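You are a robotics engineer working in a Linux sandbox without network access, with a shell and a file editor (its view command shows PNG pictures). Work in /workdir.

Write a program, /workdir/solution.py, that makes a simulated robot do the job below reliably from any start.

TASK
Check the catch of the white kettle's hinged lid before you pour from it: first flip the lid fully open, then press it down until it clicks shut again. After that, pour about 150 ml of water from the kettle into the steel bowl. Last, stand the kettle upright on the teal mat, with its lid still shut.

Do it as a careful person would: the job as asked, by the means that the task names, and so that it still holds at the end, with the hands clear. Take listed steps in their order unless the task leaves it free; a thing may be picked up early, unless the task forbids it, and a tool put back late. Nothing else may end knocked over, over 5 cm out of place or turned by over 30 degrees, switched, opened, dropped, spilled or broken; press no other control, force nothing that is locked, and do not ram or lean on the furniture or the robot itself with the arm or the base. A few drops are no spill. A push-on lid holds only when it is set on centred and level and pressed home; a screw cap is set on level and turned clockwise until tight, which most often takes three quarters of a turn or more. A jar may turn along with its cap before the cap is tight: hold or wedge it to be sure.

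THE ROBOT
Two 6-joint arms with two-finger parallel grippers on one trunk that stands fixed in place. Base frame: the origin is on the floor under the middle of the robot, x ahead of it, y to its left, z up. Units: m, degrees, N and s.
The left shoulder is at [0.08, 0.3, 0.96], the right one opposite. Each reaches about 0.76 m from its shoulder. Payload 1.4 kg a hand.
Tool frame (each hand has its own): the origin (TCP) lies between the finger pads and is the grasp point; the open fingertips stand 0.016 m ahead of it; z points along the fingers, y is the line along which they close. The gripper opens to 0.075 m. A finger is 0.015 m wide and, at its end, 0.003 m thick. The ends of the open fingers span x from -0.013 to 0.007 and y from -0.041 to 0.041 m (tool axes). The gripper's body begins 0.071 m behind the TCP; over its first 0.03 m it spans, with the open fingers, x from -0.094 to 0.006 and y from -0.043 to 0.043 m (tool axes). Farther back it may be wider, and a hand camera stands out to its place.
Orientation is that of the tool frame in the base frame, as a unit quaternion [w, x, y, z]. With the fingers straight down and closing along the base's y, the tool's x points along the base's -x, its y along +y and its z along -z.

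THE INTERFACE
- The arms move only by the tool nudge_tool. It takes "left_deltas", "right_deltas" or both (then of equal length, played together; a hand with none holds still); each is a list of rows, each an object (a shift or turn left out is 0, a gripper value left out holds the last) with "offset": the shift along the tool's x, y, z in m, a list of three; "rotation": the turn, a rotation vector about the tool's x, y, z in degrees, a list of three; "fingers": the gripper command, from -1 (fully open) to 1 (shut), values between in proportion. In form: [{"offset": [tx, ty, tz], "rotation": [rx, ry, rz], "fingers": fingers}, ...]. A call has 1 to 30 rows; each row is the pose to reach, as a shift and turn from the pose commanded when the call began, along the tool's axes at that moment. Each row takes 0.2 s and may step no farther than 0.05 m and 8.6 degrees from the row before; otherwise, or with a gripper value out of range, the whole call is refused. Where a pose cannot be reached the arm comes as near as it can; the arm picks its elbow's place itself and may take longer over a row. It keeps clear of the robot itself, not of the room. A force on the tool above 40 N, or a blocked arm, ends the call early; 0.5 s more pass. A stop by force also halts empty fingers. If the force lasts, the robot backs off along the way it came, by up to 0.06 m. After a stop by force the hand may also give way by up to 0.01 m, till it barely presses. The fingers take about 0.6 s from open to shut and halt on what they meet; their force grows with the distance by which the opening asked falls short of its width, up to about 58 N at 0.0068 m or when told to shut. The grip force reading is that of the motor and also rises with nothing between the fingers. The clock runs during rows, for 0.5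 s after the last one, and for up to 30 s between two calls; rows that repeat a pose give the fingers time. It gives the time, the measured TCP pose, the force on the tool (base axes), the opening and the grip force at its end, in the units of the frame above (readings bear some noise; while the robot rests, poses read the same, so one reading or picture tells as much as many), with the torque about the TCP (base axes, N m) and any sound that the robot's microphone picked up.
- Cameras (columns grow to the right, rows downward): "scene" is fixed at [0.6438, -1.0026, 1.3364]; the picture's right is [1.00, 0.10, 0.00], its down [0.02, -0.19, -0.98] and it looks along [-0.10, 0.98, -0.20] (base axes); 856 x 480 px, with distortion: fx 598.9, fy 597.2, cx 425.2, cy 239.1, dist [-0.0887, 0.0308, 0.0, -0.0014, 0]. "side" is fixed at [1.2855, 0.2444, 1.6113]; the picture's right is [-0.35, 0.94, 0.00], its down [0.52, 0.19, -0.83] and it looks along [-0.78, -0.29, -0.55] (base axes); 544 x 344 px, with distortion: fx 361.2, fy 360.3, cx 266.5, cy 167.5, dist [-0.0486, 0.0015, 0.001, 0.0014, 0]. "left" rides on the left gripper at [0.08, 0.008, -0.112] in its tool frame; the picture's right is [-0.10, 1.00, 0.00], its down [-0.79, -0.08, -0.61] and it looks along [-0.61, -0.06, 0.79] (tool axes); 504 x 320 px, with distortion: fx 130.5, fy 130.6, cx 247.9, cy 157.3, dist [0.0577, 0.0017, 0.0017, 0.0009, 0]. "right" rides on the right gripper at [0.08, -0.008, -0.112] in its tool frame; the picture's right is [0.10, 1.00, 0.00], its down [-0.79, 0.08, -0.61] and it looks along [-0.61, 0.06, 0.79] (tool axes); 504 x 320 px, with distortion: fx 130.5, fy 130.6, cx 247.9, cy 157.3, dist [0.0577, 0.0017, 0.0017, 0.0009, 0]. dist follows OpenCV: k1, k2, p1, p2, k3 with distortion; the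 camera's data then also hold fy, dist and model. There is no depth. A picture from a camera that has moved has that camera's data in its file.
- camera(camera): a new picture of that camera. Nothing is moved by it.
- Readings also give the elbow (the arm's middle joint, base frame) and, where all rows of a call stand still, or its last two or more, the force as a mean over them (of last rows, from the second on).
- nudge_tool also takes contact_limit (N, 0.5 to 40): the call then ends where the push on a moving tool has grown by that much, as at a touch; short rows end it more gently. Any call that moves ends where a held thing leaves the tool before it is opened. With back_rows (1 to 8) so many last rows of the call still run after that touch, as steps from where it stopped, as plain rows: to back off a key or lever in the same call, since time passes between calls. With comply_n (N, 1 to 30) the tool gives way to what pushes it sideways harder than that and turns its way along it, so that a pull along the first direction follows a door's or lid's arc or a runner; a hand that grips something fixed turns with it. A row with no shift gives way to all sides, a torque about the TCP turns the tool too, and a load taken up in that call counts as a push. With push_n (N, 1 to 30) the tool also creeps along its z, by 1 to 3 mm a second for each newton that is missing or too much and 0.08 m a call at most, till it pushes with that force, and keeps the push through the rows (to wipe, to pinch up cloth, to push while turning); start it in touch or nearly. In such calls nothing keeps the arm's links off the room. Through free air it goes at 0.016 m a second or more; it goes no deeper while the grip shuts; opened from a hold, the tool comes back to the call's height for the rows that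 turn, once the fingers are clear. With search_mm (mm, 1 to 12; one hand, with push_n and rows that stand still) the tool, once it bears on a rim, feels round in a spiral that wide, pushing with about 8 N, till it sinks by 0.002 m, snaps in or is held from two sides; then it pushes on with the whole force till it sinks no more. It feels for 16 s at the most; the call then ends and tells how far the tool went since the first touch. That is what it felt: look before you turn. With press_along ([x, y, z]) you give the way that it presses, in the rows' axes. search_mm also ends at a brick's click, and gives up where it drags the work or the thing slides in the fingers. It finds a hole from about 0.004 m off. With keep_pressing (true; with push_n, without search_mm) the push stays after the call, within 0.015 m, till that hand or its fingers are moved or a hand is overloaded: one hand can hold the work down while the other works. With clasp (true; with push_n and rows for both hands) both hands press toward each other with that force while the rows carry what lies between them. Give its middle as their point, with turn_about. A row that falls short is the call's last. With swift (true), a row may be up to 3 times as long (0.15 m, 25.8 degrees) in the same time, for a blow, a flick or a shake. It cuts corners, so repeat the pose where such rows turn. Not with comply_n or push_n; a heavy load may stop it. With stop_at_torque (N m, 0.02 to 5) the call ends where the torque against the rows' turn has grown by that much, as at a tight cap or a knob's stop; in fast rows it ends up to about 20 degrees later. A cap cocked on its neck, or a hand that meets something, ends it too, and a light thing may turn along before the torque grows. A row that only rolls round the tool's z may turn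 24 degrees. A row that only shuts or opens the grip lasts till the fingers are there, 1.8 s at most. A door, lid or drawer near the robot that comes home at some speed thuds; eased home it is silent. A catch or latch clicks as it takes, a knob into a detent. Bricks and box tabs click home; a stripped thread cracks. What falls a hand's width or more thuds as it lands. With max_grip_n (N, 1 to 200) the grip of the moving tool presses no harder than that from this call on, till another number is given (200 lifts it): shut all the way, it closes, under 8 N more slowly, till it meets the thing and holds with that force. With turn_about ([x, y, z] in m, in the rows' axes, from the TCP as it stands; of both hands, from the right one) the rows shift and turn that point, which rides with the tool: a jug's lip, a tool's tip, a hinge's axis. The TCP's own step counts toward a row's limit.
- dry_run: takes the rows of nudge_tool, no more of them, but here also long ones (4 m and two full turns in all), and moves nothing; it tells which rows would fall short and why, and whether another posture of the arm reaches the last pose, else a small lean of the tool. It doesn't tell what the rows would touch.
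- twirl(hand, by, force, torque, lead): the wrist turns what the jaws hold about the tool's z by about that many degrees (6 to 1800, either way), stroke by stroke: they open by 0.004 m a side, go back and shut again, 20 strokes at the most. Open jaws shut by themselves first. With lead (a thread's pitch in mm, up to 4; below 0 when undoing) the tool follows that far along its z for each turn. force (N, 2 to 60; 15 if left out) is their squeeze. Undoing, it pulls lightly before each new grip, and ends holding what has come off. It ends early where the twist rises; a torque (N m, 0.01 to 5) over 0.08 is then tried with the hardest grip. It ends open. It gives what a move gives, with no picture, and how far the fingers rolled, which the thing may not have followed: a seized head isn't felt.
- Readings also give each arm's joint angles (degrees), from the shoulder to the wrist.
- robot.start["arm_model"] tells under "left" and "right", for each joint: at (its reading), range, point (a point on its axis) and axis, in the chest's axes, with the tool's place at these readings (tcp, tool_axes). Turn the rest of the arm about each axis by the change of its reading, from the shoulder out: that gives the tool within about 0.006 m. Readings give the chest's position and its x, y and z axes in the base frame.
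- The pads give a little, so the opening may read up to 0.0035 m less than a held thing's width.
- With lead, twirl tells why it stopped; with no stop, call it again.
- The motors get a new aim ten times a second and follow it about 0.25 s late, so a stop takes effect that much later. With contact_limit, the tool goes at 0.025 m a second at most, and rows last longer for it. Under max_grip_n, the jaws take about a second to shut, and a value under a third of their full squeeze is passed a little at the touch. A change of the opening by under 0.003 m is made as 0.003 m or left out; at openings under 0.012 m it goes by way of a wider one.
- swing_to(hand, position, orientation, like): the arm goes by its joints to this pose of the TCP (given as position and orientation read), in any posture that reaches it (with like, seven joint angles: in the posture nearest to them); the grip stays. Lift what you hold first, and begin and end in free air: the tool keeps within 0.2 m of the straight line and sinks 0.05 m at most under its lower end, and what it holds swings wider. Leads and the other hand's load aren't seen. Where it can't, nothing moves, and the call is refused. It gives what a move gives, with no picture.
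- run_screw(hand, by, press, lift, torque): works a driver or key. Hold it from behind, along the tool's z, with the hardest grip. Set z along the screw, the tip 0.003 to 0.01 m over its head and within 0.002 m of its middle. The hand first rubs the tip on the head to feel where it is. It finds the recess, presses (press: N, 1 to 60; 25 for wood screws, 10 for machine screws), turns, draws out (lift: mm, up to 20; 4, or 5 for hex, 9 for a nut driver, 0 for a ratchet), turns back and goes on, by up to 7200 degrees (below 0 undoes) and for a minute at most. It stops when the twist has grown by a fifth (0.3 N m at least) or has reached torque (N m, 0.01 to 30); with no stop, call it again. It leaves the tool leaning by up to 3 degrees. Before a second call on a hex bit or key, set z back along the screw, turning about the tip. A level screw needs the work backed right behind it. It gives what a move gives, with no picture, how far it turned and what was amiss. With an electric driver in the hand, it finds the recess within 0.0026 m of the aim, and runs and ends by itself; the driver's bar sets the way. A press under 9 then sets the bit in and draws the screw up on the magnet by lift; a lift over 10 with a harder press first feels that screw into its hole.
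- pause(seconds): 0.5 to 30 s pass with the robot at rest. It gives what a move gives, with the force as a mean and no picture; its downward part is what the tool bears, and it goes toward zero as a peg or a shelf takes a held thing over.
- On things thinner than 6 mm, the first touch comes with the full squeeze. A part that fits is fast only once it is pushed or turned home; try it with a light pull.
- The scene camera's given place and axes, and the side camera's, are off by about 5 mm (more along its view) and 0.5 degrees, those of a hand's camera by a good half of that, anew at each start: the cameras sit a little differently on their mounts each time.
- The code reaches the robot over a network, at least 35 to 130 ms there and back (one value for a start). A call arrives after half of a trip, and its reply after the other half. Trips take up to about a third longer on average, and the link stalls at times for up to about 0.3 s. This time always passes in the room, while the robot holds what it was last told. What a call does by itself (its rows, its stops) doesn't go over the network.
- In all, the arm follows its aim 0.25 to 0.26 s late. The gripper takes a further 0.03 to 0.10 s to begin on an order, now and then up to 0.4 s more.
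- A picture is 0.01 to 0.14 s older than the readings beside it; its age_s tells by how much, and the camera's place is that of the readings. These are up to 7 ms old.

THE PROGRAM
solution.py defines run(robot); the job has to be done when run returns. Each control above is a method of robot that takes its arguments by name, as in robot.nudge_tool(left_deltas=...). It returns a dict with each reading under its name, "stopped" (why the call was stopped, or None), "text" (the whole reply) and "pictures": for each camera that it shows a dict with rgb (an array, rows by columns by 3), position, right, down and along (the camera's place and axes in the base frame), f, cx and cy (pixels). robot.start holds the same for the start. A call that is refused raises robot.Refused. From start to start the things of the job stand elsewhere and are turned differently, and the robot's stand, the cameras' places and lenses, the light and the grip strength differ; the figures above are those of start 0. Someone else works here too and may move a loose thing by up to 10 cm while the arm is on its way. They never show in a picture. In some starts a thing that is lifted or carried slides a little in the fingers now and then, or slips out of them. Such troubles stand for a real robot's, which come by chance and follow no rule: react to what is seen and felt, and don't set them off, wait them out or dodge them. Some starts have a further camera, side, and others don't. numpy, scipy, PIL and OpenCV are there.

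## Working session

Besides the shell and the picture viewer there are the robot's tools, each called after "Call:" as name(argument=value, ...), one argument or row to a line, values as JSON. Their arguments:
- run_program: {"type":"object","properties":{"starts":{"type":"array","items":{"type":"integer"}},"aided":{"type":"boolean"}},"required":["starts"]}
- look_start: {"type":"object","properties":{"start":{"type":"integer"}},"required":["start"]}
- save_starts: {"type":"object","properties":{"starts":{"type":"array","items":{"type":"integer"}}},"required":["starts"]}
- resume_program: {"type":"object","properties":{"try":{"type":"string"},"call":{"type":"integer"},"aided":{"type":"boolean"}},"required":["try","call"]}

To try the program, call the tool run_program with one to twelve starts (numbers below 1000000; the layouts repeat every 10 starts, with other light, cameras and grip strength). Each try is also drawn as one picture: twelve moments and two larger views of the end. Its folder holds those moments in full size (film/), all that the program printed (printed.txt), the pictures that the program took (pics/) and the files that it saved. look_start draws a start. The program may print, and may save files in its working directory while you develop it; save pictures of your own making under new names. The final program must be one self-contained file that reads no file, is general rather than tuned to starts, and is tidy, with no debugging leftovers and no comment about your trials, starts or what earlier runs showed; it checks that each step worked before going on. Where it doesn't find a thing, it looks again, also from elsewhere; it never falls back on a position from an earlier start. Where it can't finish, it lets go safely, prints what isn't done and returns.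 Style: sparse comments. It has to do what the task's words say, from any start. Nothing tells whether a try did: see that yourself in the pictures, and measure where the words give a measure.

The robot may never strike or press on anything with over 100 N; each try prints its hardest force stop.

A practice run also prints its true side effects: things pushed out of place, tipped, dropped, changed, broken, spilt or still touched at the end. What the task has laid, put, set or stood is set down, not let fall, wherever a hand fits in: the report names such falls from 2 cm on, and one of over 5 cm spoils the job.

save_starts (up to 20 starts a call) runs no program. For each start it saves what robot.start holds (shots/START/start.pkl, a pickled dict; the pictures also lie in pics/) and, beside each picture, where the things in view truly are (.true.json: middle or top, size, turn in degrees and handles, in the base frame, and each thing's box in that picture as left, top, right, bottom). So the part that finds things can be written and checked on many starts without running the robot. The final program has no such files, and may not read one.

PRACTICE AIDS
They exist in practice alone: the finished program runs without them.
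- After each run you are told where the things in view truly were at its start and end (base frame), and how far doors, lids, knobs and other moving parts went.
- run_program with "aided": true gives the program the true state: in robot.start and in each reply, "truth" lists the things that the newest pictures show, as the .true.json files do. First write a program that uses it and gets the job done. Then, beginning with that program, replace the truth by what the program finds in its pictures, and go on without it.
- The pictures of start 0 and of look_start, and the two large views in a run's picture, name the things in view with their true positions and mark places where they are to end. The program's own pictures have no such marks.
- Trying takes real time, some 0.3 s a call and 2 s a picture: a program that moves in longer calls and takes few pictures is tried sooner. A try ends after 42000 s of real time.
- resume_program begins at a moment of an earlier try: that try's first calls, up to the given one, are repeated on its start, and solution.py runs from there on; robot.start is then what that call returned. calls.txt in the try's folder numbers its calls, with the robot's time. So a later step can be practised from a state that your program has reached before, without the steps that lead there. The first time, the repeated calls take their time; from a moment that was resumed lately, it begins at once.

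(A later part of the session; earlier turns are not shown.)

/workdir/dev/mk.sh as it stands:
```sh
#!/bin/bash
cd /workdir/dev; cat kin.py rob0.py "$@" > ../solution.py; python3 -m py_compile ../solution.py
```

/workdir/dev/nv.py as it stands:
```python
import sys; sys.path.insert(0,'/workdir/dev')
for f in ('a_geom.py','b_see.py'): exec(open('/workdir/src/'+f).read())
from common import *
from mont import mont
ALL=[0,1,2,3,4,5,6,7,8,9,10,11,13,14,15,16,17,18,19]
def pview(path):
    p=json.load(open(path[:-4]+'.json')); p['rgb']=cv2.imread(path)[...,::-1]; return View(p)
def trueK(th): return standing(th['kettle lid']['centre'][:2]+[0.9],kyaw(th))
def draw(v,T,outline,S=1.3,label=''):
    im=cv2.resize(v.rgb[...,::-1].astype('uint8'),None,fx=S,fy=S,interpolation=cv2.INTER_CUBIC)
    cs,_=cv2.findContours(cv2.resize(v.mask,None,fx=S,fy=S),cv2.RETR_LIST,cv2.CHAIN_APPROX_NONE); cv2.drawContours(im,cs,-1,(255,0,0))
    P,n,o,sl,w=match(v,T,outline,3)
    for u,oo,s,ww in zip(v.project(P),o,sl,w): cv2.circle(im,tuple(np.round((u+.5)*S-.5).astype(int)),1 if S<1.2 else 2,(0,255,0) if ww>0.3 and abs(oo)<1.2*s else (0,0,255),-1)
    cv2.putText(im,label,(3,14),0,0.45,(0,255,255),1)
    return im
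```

View /workdir/runs/043_start215/film.png

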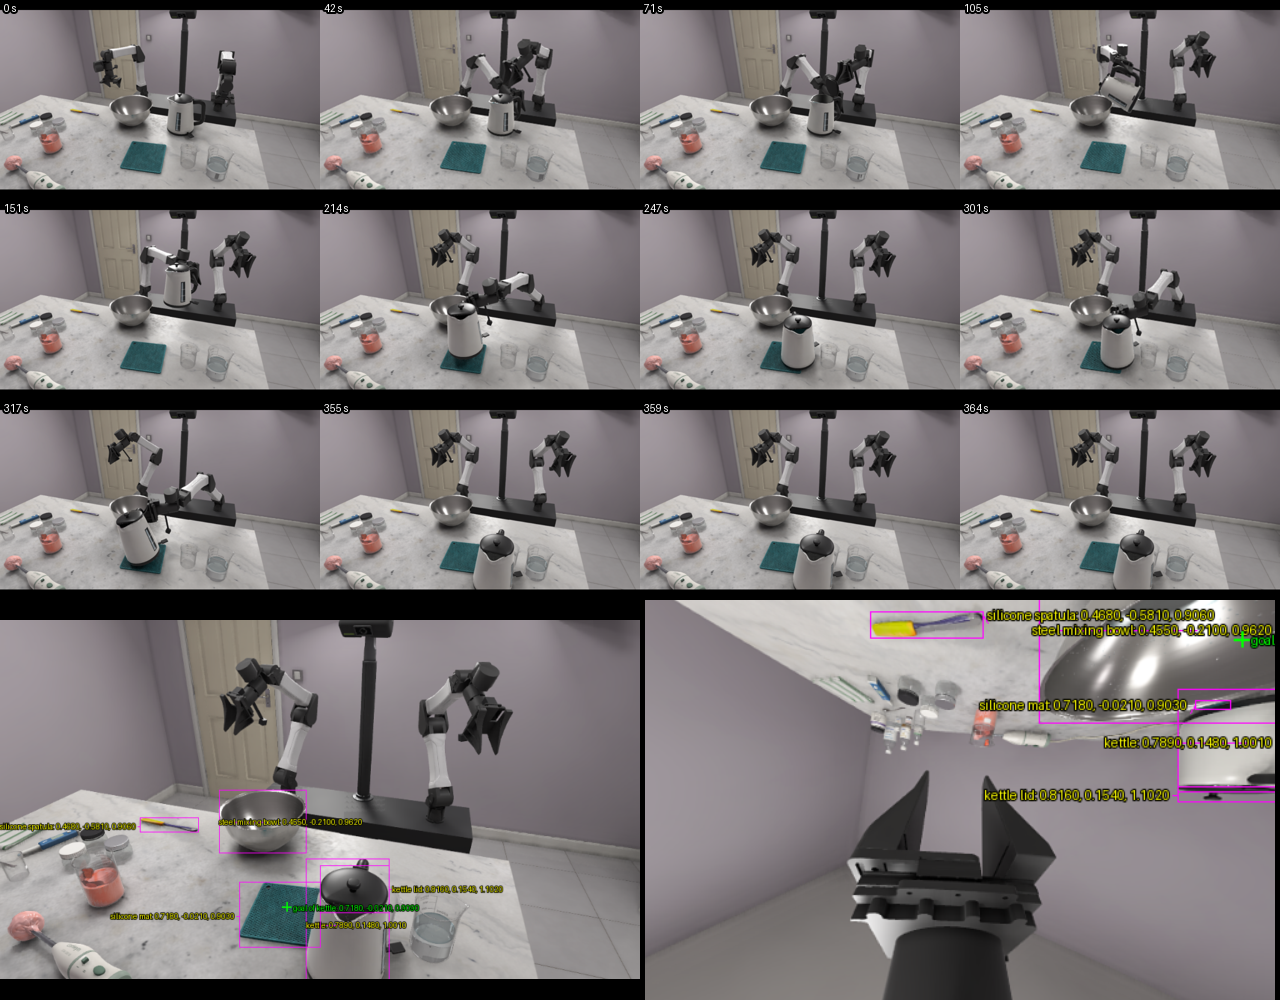

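```bash
cd /workdir/runs
for d in 04[123]_start*; do [ -f $d/log.txt ] || continue; echo -n "$d: "; awk '/== pour/{p=1} p&&/stand (left|right)/{st=$(NF-2)" "$(NF-1)" "$NF} p&&/\] over/{ov=$0; sub(/.*over /,"",ov); sub(/ carried.*/,"",ov)} p&&/find mat/{m=$0; sub(/.*find mat /,"",m); sub(/\] \[.*/,"",m)} p&&/find kettle/{k=$0; sub(/.*find kettle /,"",k); sub(/  lid.*/,"",k); if (k ~ /^\[ ?0\.[6-9]/) printf("%s; ", k)} END{print "| " st " over " ov " mat " m}' $d/log.txt | sed 's/ *0.900//g; s/ *0.906//g' | cut -c1-260; done
```

```text
041_start160: [0.744 0.045] [0.64 0.62]; [0.744 0.044] [0.61 0.65]; | left -150 2.5 over [0.747 0.044] mat [0.746 0.043
041_start161: [0.693 0.044] [0.64 0.37]; [0.692 0.045] [0.64 0.62]; | left -165 12.7 over [0.697 0.041] mat [0.696 0.042
041_start163: [0.737 0.037] [0.45 0.67]; [0.737 0.037] [0.47 0.64]; | left -150 3.8 over [0.740 0.039] mat [0.739 0.037
041_start164: [ 0.688 -0.059] [0.61 0.65]; [ 0.686 -0.059] [0.66 0.67]; | right 130 14.0 over [ 0.695 -0.057] mat [ 0.684 -0.055
041_start165: [ 0.722 -0.012] [0.53 0.64]; [ 0.720 -0.012] [0.51 0.66]; | left -155 3.9 over [ 0.718 -0.013] mat [ 0.717 -0.012
041_start166: [0.758 0.135] [0.45 0.56]; [0.755 0.133] [0.48 0.63]; | left -140 7.5 over [0.760 0.136] mat [0.760 0.135
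041_start167: [0.704 0.121] [0.52 0.67]; [0.702 0.120] [0.49 0.63]; | left -145 18.5 over [0.709 0.121] mat [0.700 0.113
041_start168: [0.728 0.183] [0.65 0.60]; [0.728 0.183] [0.64 0.62]; | left -135 15.9 over [0.736 0.186] mat [0.736 0.184
041_start169: [0.691 0.167] [0.65 0.48]; [0.692 0.167] [0.64 0.56]; | left -155 20.8 over [0.694 0.170] mat [0.695 0.168
041_start173: [0.738 0.040] [0.65 0.53]; [0.738 0.039] [0.66 0.57]; | left -150 4.1 over [0.741 0.043] mat [0.741 0.041
042_start101: [0.701 0.054] [0.44 0.57]; [0.699 0.052] [0.48 0.62]; | left -160 12.8 over [0.704 0.049] mat [0.705 0.046
042_start110: [0.749 0.039] [0.59 0.64]; [0.748 0.039] [0.58 0.61]; | left -150 0.6 over [0.750 0.040] mat [0.749 0.040
042_start126: [0.761 0.144] [0.54]; [0.754 0.139] [0.52 0.60]; | left -140 8.5 over [0.758 0.143] mat [0.764 0.143
042_start142: [0.717 0.144] [0.64 0.48]; [0.713 0.146] [0.63 0.59]; | left -160 14.4 over [0.713 0.142] mat [0.713 0.143
042_start161: [0.687 0.037] [0.61 0.55]; [0.686 0.037] [0.63 0.68]; | right 140 3.2 over [0.694 0.044] mat [0.696 0.042
042_start165: [ 0.717 -0.008] [0.46 0.62]; [ 0.716 -0.009] [0.49 0.69]; | left -155 3.9 over [ 0.718 -0.013] mat [ 0.716 -0.013
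042_start168: [0.727 0.185] [0.66 0.61]; [0.727 0.186] [0.65 0.65]; | left -135 15.9 over [0.736 0.186] mat [0.736 0.183
042_start173: [0.737 0.038] [0.56 0.40]; [0.737 0.038] [0.66 0.57]; | left -150 4.1 over [0.741 0.043] mat [0.741 0.041
042_start174: [ 0.695 -0.062] [0.46 0.58]; [ 0.694 -0.062] [0.48 0.69]; | right 130 12.9 over [ 0.702 -0.061] mat [ 0.703 -0.060
042_start175: [ 0.711 -0.012] [0.66 0.63]; [ 0.711 -0.011] [0.63 0.63]; | left -160 4.5 over [ 0.713 -0.012] mat [ 0.712 -0.012
042_start176: [0.744 0.138] [0.53 0.57]; [0.743 0.138] [0.53 0.58]; | left -140 10.2 over [0.751 0.139] mat [0.751 0.138
042_start177: [0.700 0.125] [0.59 0.57]; [0.701 0.123] [0.63 0.67]; | left -140 18.8 over [0.709 0.129] mat [0.708 0.130
043_start200: [0.753 0.039] [0.61 0.67] ; [0.753 0.039] [0.61 0.66] ; | left -150 1.6 over [0.750 0.046] mat [0.750 0.046
043_start201: [0.696 0.055] [0.44 0.62] ; [0.696 0.056] [0.40 0.65] ; | left -160 13.5 over [0.701 0.049] mat [0.692 0.043
043_start203: [0.733 0.043] [0.56 0.57] ; [0.733 0.043] [0.58 0.62] ; | left -155 4.3 over [0.740 0.044] mat [0.739 0.044
043_start204: [ 0.682 -0.058] [0.45 0.67] ; [ 0.684 -0.059] [0.49 0.66] ; | right 130 15.1 over [ 0.691 -0.059] mat [ 0.691 -0.059
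043_start205: [ 0.723 -0.017] [0.57 0.62] ; [ 0.723 -0.017] [0.59 0.61] ; | left -155 3.6 over [ 0.716 -0.020] mat [ 0.716 -0.023
043_start206: [0.752 0.133] [0.66 0.61] ; [0.751 0.131] [0.58 0.67] ; | left -140 9.2 over [0.755 0.135] mat [0.753 0.136
043_start207: [0.699 0.116] [0.52 0.67] ; [0.698 0.116] [0.53 0.66] ; | left -145 18.9 over [0.706 0.114] mat [0.705 0.114
043_start208: [0.737 0.184] [0.52 0.63] ; [0.736 0.185] [0.56 0.66] ; | left -135 15.6 over [0.739 0.187] mat [0.739 0.187
043_start209: [0.691 0.167] [0.66 0.48] ; [0.689 0.167] [0.67 0.56] ; | left -155 20.8 over [0.693 0.172] mat [0.692 0.172
043_start211: [0.681 0.036] [0.55 0.68] ; [0.679 0.037] [0.52 0.72] ; | right 140 3.2 over [0.694 0.043] mat [0.694 0.043
043_start215: [ 0.734 -0.007] [0.49] ; [0.715 0.053] [0.64 0.65] ; [0.717 0.049] [0.64 0.65] ; [0.957 0.148] [0.39] ; [0.825 0.164] [0.49] ; [0.825 0.164] [0.49] ; [0.825 0.164] [0.49] ; [0.824 0.163] [0.50] ; | right 130 -3.1 over [0.957 0.148] mat [ 0.721 -0.013
```

```bash
cd /workdir/dev; cat t_disc.py; echo ------; cat t_disc2.py
```

```text
# t_disc.py run [starts]: water volume from the last right-hand picture
import sys; sys.path.insert(0,'/workdir/dev')
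from nv import *
import glob, re, os
from scipy.optimize import least_squares
PROF=np.array([(0.0563,0),(0.0696,0.012),(0.0882,0.03)])
def level(r): return np.interp(r,PROF[:,0]-0.001,PROF[:,1])
def volume(r):
    h=level(r); r0=0.0553; return np.pi*h*(r*r+r*r0+r0*r0)/3*1e6
def rim(eye):
    return tube(radial(np.arange(0,362,2.))*0.1265+0.1215*Z,0.0035,eye)
def outer(eye):
    e=radial(np.arange(0,360,2.)); c=e*0.1265+0.1215*Z; s=unit(eye-c); n=unit(np.cross(np.cross(Z,e),s)); n*=np.sign(np.sum(n*e,1,keepdims=True))
    return edges(c+0.0035*n,n,0)
def disc(r): return lambda eye: ring(r,level(r)+0.001,eye,-1,(1,0),np.arange(0,360,3.))
def measure(f,B,tool=None):
    v=pview(f)
    mt=np.array([[-0.79*0+0,0,0]])
    # gripper mask from the camera's own pose
    st=json.load(open(f[:-4]+'.json')); side='left' if 'left' in f else 'right'; sg=1 if side=='left' else -1
    C=pose(Rotation.from_matrix(np.array([[-0.1*sg,1,0],[-0.79,-0.08*sg,-0.61],[-0.61,-0.06*sg,0.79]]).T).as_matrix(),(0.08,0.008*sg,-0.112))
    v.hide_gripper(v.T@inv(C),0.049)
    w=copy.deepcopy(v); c=cv2.GaussianBlur(v.rgb,(0,0),0.7); w.gray=(np.log((c[...,1]+c[...,2]+10)/(2*c[...,0]+10))*1.5).astype(np.float32)
    rng=np.random.default_rng(0); A=np.arange(0,360,2.)
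    RI=float(os.environ.get('RI',0.1232))
    ro=lambda e: ring(0.13,0.1235,e,0,(1,0),A); ri=lambda e: ring(RI,0.1243,e,1,(1,0),A); both=lambda e: np.concatenate([ro(e),ri(e)])
    T2,q2=best_of([fit(w,disc(0.069),pose(p=B+rng.normal(size=3)*0.015),[.03,.03,.03,5,5,.01],(16,10,6,4,3,2,2),(0,0,.01)) for _ in range(40)])
    def pts(view,T,ol,reach=2):
        P,n,o,sl,s=match(view,T,ol,reach); return view.project(P)+n*o[:,None],n,s*np.exp(-0.5*(o/reach)**2)
    u2,n2,s2=pts(w,T2,disc(0.069))
    def dist(u,n,P):
        c=v.project(P); i=np.argmin(norm(c[None]-u[:,None],axis=2),1); t=unit(c[(i+1)%len(c)]-c[i-1]); nn=t[:,::-1]*[1,-1]; nn*=np.sign(np.sum(nn*n,1,keepdims=True))
        return np.sum((u-c[i])*nn,1)
    best=None
    cands=sorted([fit(v,both,T2@about(np.array([0,0,.01]),X,rng.normal()*2)@about(np.array([0,0,.01]),Y,rng.normal()*2)@pose(p=(0,0,rng.normal()*0.005)),[.006,.006,.008,2,2,.01],(8,6,4,3,2,2),(0,0,.01)) for _ in range(40)],key=lambda c:-c[1])
    for T,q in cands[:12:2]:
        def at(x): return T@pose(p=(0,0,.12))@pose(Rotation.from_rotvec([x[3],x[4],0]).as_matrix(),x[:3])@pose(p=(0,0,-.12))
        x=np.array([0,0,0,0,0,0.069])
        for it in range(3):
            M=[(pts(v,at(x),ol,3 if it<2 else 2),ol) for ol in (ro,ri)]
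            def res(x):
                P=at(x); eye=apply(inv(P),v.T[:3,3])
                return np.r_[np.concatenate([dist(u,n,apply(P,ol(eye)[:,:3]))*s*0.5 for (u,n,s),ol in M]),dist(u2,n2,apply(P,disc(x[5])(eye)[:,:3]))*s2,x[:3]/0.05,x[3:5]/0.2]
            r=least_squares(res,x,loss='soft_l1',f_scale=0.3,x_scale=[.001]*3+[.01]*2+[.001]); x=r.x
        _,_,o,sl,s=match(v,at(x),both,3); q=np.mean(s*np.exp(-0.5*o**2)); _,_,o2,sl,s=match(w,at(x),disc(x[5]),3); qq=np.mean(s*np.exp(-0.5*(o2/0.6)**2))
        if best is None or q+qq>best[0]: best=(q+qq,x,at(x),q,qq,r)
    _,x,T,q,qq,r=best
    sd=np.sqrt(np.diag(inv(r.jac.T@r.jac)))[5]*0.4
    im=draw(v,T,both,1.0,f"{f.split('/')[-3]} {volume(x[5]):.0f} ml")
    for u in v.project(apply(T,np.r_[disc(x[5])(Z)[::2,:3],[[0,0,0.001]]])): cv2.circle(im,tuple(np.round(u).astype(int)),1,(255,0,255),-1)
    return x[5],sd,q,qq,np.sqrt(np.mean(r.fun**2)),T,im
if __name__=='__main__':
    ims=[]
    for d in sorted(glob.glob(f'/workdir/runs/{sys.argv[1]}_start*')):
        log=open(d+'/log.txt').read(); m=re.search(r'DISC \d+ \[(.*?)\]',log)
        if not m: continue
        r,sd,q,q2,rms,T,im=measure(sorted(glob.glob(d+'/pics/*right.png'))[-1],np.array(m[1].split(),float)); ims.append(im)
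        print(d.split('/')[-1],f"r {r*1000:.2f} +-{sd*1000:.2f} vol {volume(r):.0f} | q {q:.2f} {q2:.2f} rms {rms:.2f} up {np.round(T[:2,2],3)} |",re.findall(r'DOSE (\d+)',log),flush=True)
    mont(ims,3,'/tmp/o.png')
------
from t_disc import *
ims=[]; import pickle; out={}
for d in sorted(glob.glob(f'/workdir/runs/{sys.argv[1]}_start*')):
    log=open(d+'/log.txt').read(); m=re.search(r'DISC \d+ \[(.*?)\]',log)
    if not m: continue
    f=sorted(glob.glob(d+'/pics/*right.png'))[-1]
    r,sd,q,q2,rms,T,im=measure(f,np.array(m[1].split(),float)); v=pview(f); out[d]=(f,r,T)
    a,rr=np.meshgrid(np.arange(0,360,360/500),np.linspace(0.074,0.044,300))
    z=level(rr)+0.001
    im=sample(v.rgb,v.project(apply(T,(radial(a+heading(apply(inv(T),v.T[:3,3])))*rr[...,None]+z[...,None]*Z).reshape(-1,3)).reshape(300,500,3)))
    g=im.mean(2); g=cv2.GaussianBlur(g,(0,0),sigmaX=4,sigmaY=0.1); hp=np.log(g+5)-np.log(cv2.GaussianBlur(g,(0,0),sigmaX=0.1,sigmaY=14)+5)
    im=cv2.cvtColor(np.clip(128+hp*1500,0,255).astype('uint8'),cv2.COLOR_GRAY2BGR)
    for k in range(46,74,2):
        y=int((74-k)/30*299); 
        for x in (0,120,240,360,480): cv2.line(im,(x,y),(x+6,y),(0,255,255))
        cv2.putText(im,str(k),(8,y+4),0,0.35,(0,255,255))
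    cv2.putText(im,f"{d[-3:]} {r*1000:.1f}",(40,14),0,0.5,(0,0,255),2); ims.append(im)
pickle.dump(out,open('/tmp/disc.pkl','wb'))
mont(ims,3,'/tmp/o.png')
```

```bash
cd /workdir; ls; ls src dev; cat src/mk.sh; wc -l src/*.py
```

```text
__pycache__
dev
pics
runs
shots
solution.py
src
start0
tmp
dev:
arm1.py
arm2.py
bmodel.py
cam.py
common.py
dv.py
e1.py
e10.py
e11.py
e12.py
e13.py
e14.py
e15.py
e16.py
e17.py
e18.py
e2.py
e3.py
e4.py
e5.py
e6.py
e7.py
e8.py
e9.py
find.py
fit.py
grip0.py
kin.py
kmodel.py
mk.sh
mont.py
nv.py
pl.py
rob0.py
servo0.py
shots.py
showshots.py
t_ba.py
t_bobs.py
t_bobs2.py
t_bobs3.py
t_bowl.py
t_cal.py
t_comb.py
t_comb2.py
t_disc.py
t_disc2.py
t_dose.py
t_dq.py
t_f.py
t_find.py
t_finger.py
t_fric.py
t_fric2.py
t_fric3.py
t_fric4.py
t_fric5.py
t_held.py
t_held2.py
t_held3.py
t_job.py
t_k.py
t_kin.py
t_knob.py
t_knob2.py
t_law.py
t_law2.py
t_law3.py
t_law4.py
t_log.py
t_map.py
t_mat.py
t_off.py
t_plan.py
t_pour.py
t_reach.py
t_replay.py
t_round.py
t_slip.py
t_slip2.py
t_water.py
t_wet.py

src:
a_geom.py
b_see.py
c_arm.py
d_job.py
mk.sh
x_dry.py
x_exp.py
x_exp2.py
x_exp3.py
x_exp4.py
x_lid.py
x_log.py
x_wet.py
#!/bin/bash
cd /workdir/src; cat a_geom.py b_see.py c_arm.py d_job.py "$@" > ../solution.py; python3 -m py_compile ../solution.py
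  157 src/a_geom.py
  290 src/b_see.py
  171 src/c_arm.py
  594 src/d_job.py
    7 src/x_dry.py
    5 src/x_exp.py
   12 src/x_exp2.py
   19 src/x_exp3.py
   15 src/x_exp4.py
    1 src/x_lid.py
   83 src/x_log.py
   26 src/x_wet.py
 1380 total
```

```bash
cd /workdir/dev; cat t_disc.py; cat t_disc2.py; ls ../runs | tail -30
```

```text
# t_disc.py run [starts]: water volume from the last right-hand picture
import sys; sys.path.insert(0,'/workdir/dev')
from nv import *
import glob, re, os
from scipy.optimize import least_squares
PROF=np.array([(0.0563,0),(0.0696,0.012),(0.0882,0.03)])
def level(r): return np.interp(r,PROF[:,0]-0.001,PROF[:,1])
def volume(r):
    h=level(r); r0=0.0553; return np.pi*h*(r*r+r*r0+r0*r0)/3*1e6
def rim(eye):
    return tube(radial(np.arange(0,362,2.))*0.1265+0.1215*Z,0.0035,eye)
def outer(eye):
    e=radial(np.arange(0,360,2.)); c=e*0.1265+0.1215*Z; s=unit(eye-c); n=unit(np.cross(np.cross(Z,e),s)); n*=np.sign(np.sum(n*e,1,keepdims=True))
    return edges(c+0.0035*n,n,0)
def disc(r): return lambda eye: ring(r,level(r)+0.001,eye,-1,(1,0),np.arange(0,360,3.))
def measure(f,B,tool=None):
    v=pview(f)
    mt=np.array([[-0.79*0+0,0,0]])
    # gripper mask from the camera's own pose
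    st=json.load(open(f[:-4]+'.json')); side='left' if 'left' in f else 'right'; sg=1 if side=='left' else -1
    C=pose(Rotation.from_matrix(np.array([[-0.1*sg,1,0],[-0.79,-0.08*sg,-0.61],[-0.61,-0.06*sg,0.79]]).T).as_matrix(),(0.08,0.008*sg,-0.112))
    v.hide_gripper(v.T@inv(C),0.049)
    w=copy.deepcopy(v); c=cv2.GaussianBlur(v.rgb,(0,0),0.7); w.gray=(np.log((c[...,1]+c[...,2]+10)/(2*c[...,0]+10))*1.5).astype(np.float32)
    rng=np.random.default_rng(0); A=np.arange(0,360,2.)
    RI=float(os.environ.get('RI',0.1232))
    ro=lambda e: ring(0.13,0.1235,e,0,(1,0),A); ri=lambda e: ring(RI,0.1243,e,1,(1,0),A); both=lambda e: np.concatenate([ro(e),ri(e)])
    T2,q2=best_of([fit(w,disc(0.069),pose(p=B+rng.normal(size=3)*0.015),[.03,.03,.03,5,5,.01],(16,10,6,4,3,2,2),(0,0,.01)) for _ in range(40)])
    def pts(view,T,ol,reach=2):
        P,n,o,sl,s=match(view,T,ol,reach); return view.project(P)+n*o[:,None],n,s*np.exp(-0.5*(o/reach)**2)
    u2,n2,s2=pts(w,T2,disc(0.069))
    def dist(u,n,P):
        c=v.project(P); i=np.argmin(norm(c[None]-u[:,None],axis=2),1); t=unit(c[(i+1)%len(c)]-c[i-1]); nn=t[:,::-1]*[1,-1]; nn*=np.sign(np.sum(nn*n,1,keepdims=True))
        return np.sum((u-c[i])*nn,1)
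    best=None
    cands=sorted([fit(v,both,T2@about(np.array([0,0,.01]),X,rng.normal()*2)@about(np.array([0,0,.01]),Y,rng.normal()*2)@pose(p=(0,0,rng.normal()*0.005)),[.006,.006,.008,2,2,.01],(8,6,4,3,2,2),(0,0,.01)) for _ in range(40)],key=lambda c:-c[1])
    for T,q in cands[:12:2]:
        def at(x): return T@pose(p=(0,0,.12))@pose(Rotation.from_rotvec([x[3],x[4],0]).as_matrix(),x[:3])@pose(p=(0,0,-.12))
        x=np.array([0,0,0,0,0,0.069])
        for it in range(3):
            M=[(pts(v,at(x),ol,3 if it<2 else 2),ol) for ol in (ro,ri)]
            def res(x):
                P=at(x); eye=apply(inv(P),v.T[:3,3])
                return np.r_[np.concatenate([dist(u,n,apply(P,ol(eye)[:,:3]))*s*0.5 for (u,n,s),ol in M]),dist(u2,n2,apply(P,disc(x[5])(eye)[:,:3]))*s2,x[:3]/0.05,x[3:5]/0.2]
            r=least_squares(res,x,loss='soft_l1',f_scale=0.3,x_scale=[.001]*3+[.01]*2+[.001]); x=r.x
        _,_,o,sl,s=match(v,at(x),both,3); q=np.mean(s*np.exp(-0.5*o**2)); _,_,o2,sl,s=match(w,at(x),disc(x[5]),3); qq=np.mean(s*np.exp(-0.5*(o2/0.6)**2))
        if best is None or q+qq>best[0]: best=(q+qq,x,at(x),q,qq,r)
    _,x,T,q,qq,r=best
    sd=np.sqrt(np.diag(inv(r.jac.T@r.jac)))[5]*0.4
    im=draw(v,T,both,1.0,f"{f.split('/')[-3]} {volume(x[5]):.0f} ml")
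    for u in v.project(apply(T,np.r_[disc(x[5])(Z)[::2,:3],[[0,0,0.001]]])): cv2.circle(im,tuple(np.round(u).astype(int)),1,(255,0,255),-1)
    return x[5],sd,q,qq,np.sqrt(np.mean(r.fun**2)),T,im
if __name__=='__main__':
    ims=[]
    for d in sorted(glob.glob(f'/workdir/runs/{sys.argv[1]}_start*')):
        log=open(d+'/log.txt').read(); m=re.search(r'DISC \d+ \[(.*?)\]',log)
        if not m: continue
        r,sd,q,q2,rms,T,im=measure(sorted(glob.glob(d+'/pics/*right.png'))[-1],np.array(m[1].split(),float)); ims.append(im)
        print(d.split('/')[-1],f"r {r*1000:.2f} +-{sd*1000:.2f} vol {volume(r):.0f} | q {q:.2f} {q2:.2f} rms {rms:.2f} up {np.round(T[:2,2],3)} |",re.findall(r'DOSE (\d+)',log),flush=True)
    mont(ims,3,'/tmp/o.png')
from t_disc import *
ims=[]; import pickle; out={}
for d in sorted(glob.glob(f'/workdir/runs/{sys.argv[1]}_start*')):
    log=open(d+'/log.txt').read(); m=re.search(r'DISC \d+ \[(.*?)\]',log)
    if not m: continue
    f=sorted(glob.glob(d+'/pics/*right.png'))[-1]
    r,sd,q,q2,rms,T,im=measure(f,np.array(m[1].split(),float)); v=pview(f); out[d]=(f,r,T)
    a,rr=np.meshgrid(np.arange(0,360,360/500),np.linspace(0.074,0.044,300))
    z=level(rr)+0.001
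    im=sample(v.rgb,v.project(apply(T,(radial(a+heading(apply(inv(T),v.T[:3,3])))*rr[...,None]+z[...,None]*Z).reshape(-1,3)).reshape(300,500,3)))
    g=im.mean(2); g=cv2.GaussianBlur(g,(0,0),sigmaX=4,sigmaY=0.1); hp=np.log(g+5)-np.log(cv2.GaussianBlur(g,(0,0),sigmaX=0.1,sigmaY=14)+5)
    im=cv2.cvtColor(np.clip(128+hp*1500,0,255).astype('uint8'),cv2.COLOR_GRAY2BGR)
    for k in range(46,74,2):
        y=int((74-k)/30*299); 
        for x in (0,120,240,360,480): cv2.line(im,(x,y),(x+6,y),(0,255,255))
        cv2.putText(im,str(k),(8,y+4),0,0.35,(0,255,255))
    cv2.putText(im,f"{d[-3:]} {r*1000:.1f}",(40,14),0,0.5,(0,0,255),2); ims.append(im)
pickle.dump(out,open('/tmp/disc.pkl','wb'))
mont(ims,3,'/tmp/o.png')
041_start164
041_start165
041_start166
041_start167
041_start168
041_start169
041_start173
042_start101
042_start110
042_start126
042_start142
042_start161
042_start165
042_start168
042_start173
042_start174
042_start175
042_start176
042_start177
043_start200
043_start201
043_start203
043_start204
043_start205
043_start206
043_start207
043_start208
043_start209
043_start211
043_start215
```

```bash
cd /workdir/dev; time python3 t_disc.py 043
```

```text
043_start200 r 68.52 +-0.11 vol 144 | q 0.52 0.58 rms 0.25 up [-0.003  0.104] | ['149']
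043_start201 r 69.34 +-0.14 vol 156 | q 0.45 0.46 rms 0.26 up [0.022 0.066] | ['140']
043_start203 r 70.37 +-0.12 vol 171 | q 0.54 0.53 rms 0.36 up [-0.016  0.003] | ['144']
043_start204 r 68.73 +-0.11 vol 147 | q 0.52 0.56 rms 0.26 up [ 0.032 -0.023] | ['159']
043_start205 r 68.45 +-0.11 vol 143 | q 0.68 0.56 rms 0.28 up [-0.022 -0.005] | ['143']
043_start206 r 69.31 +-0.10 vol 155 | q 0.58 0.55 rms 0.28 up [-0.048 -0.016] | ['159']
043_start207 r 70.29 +-0.17 vol 170 | q 0.65 0.42 rms 0.24 up [-0.065  0.048] | ['156']
043_start208 r 69.26 +-0.18 vol 155 | q 0.47 0.36 rms 0.25 up [-0.014 -0.005] | ['140']
043_start209 r 69.39 +-0.12 vol 156 | q 0.84 0.53 rms 0.27 up [-0.099 -0.019] | ['139']
043_start211 r 69.79 +-0.12 vol 162 | q 0.42 0.58 rms 0.31 up [0.017 0.059] | ['138']
real	0m26.752s
user	0m26.663s
sys	0m0.085s
```

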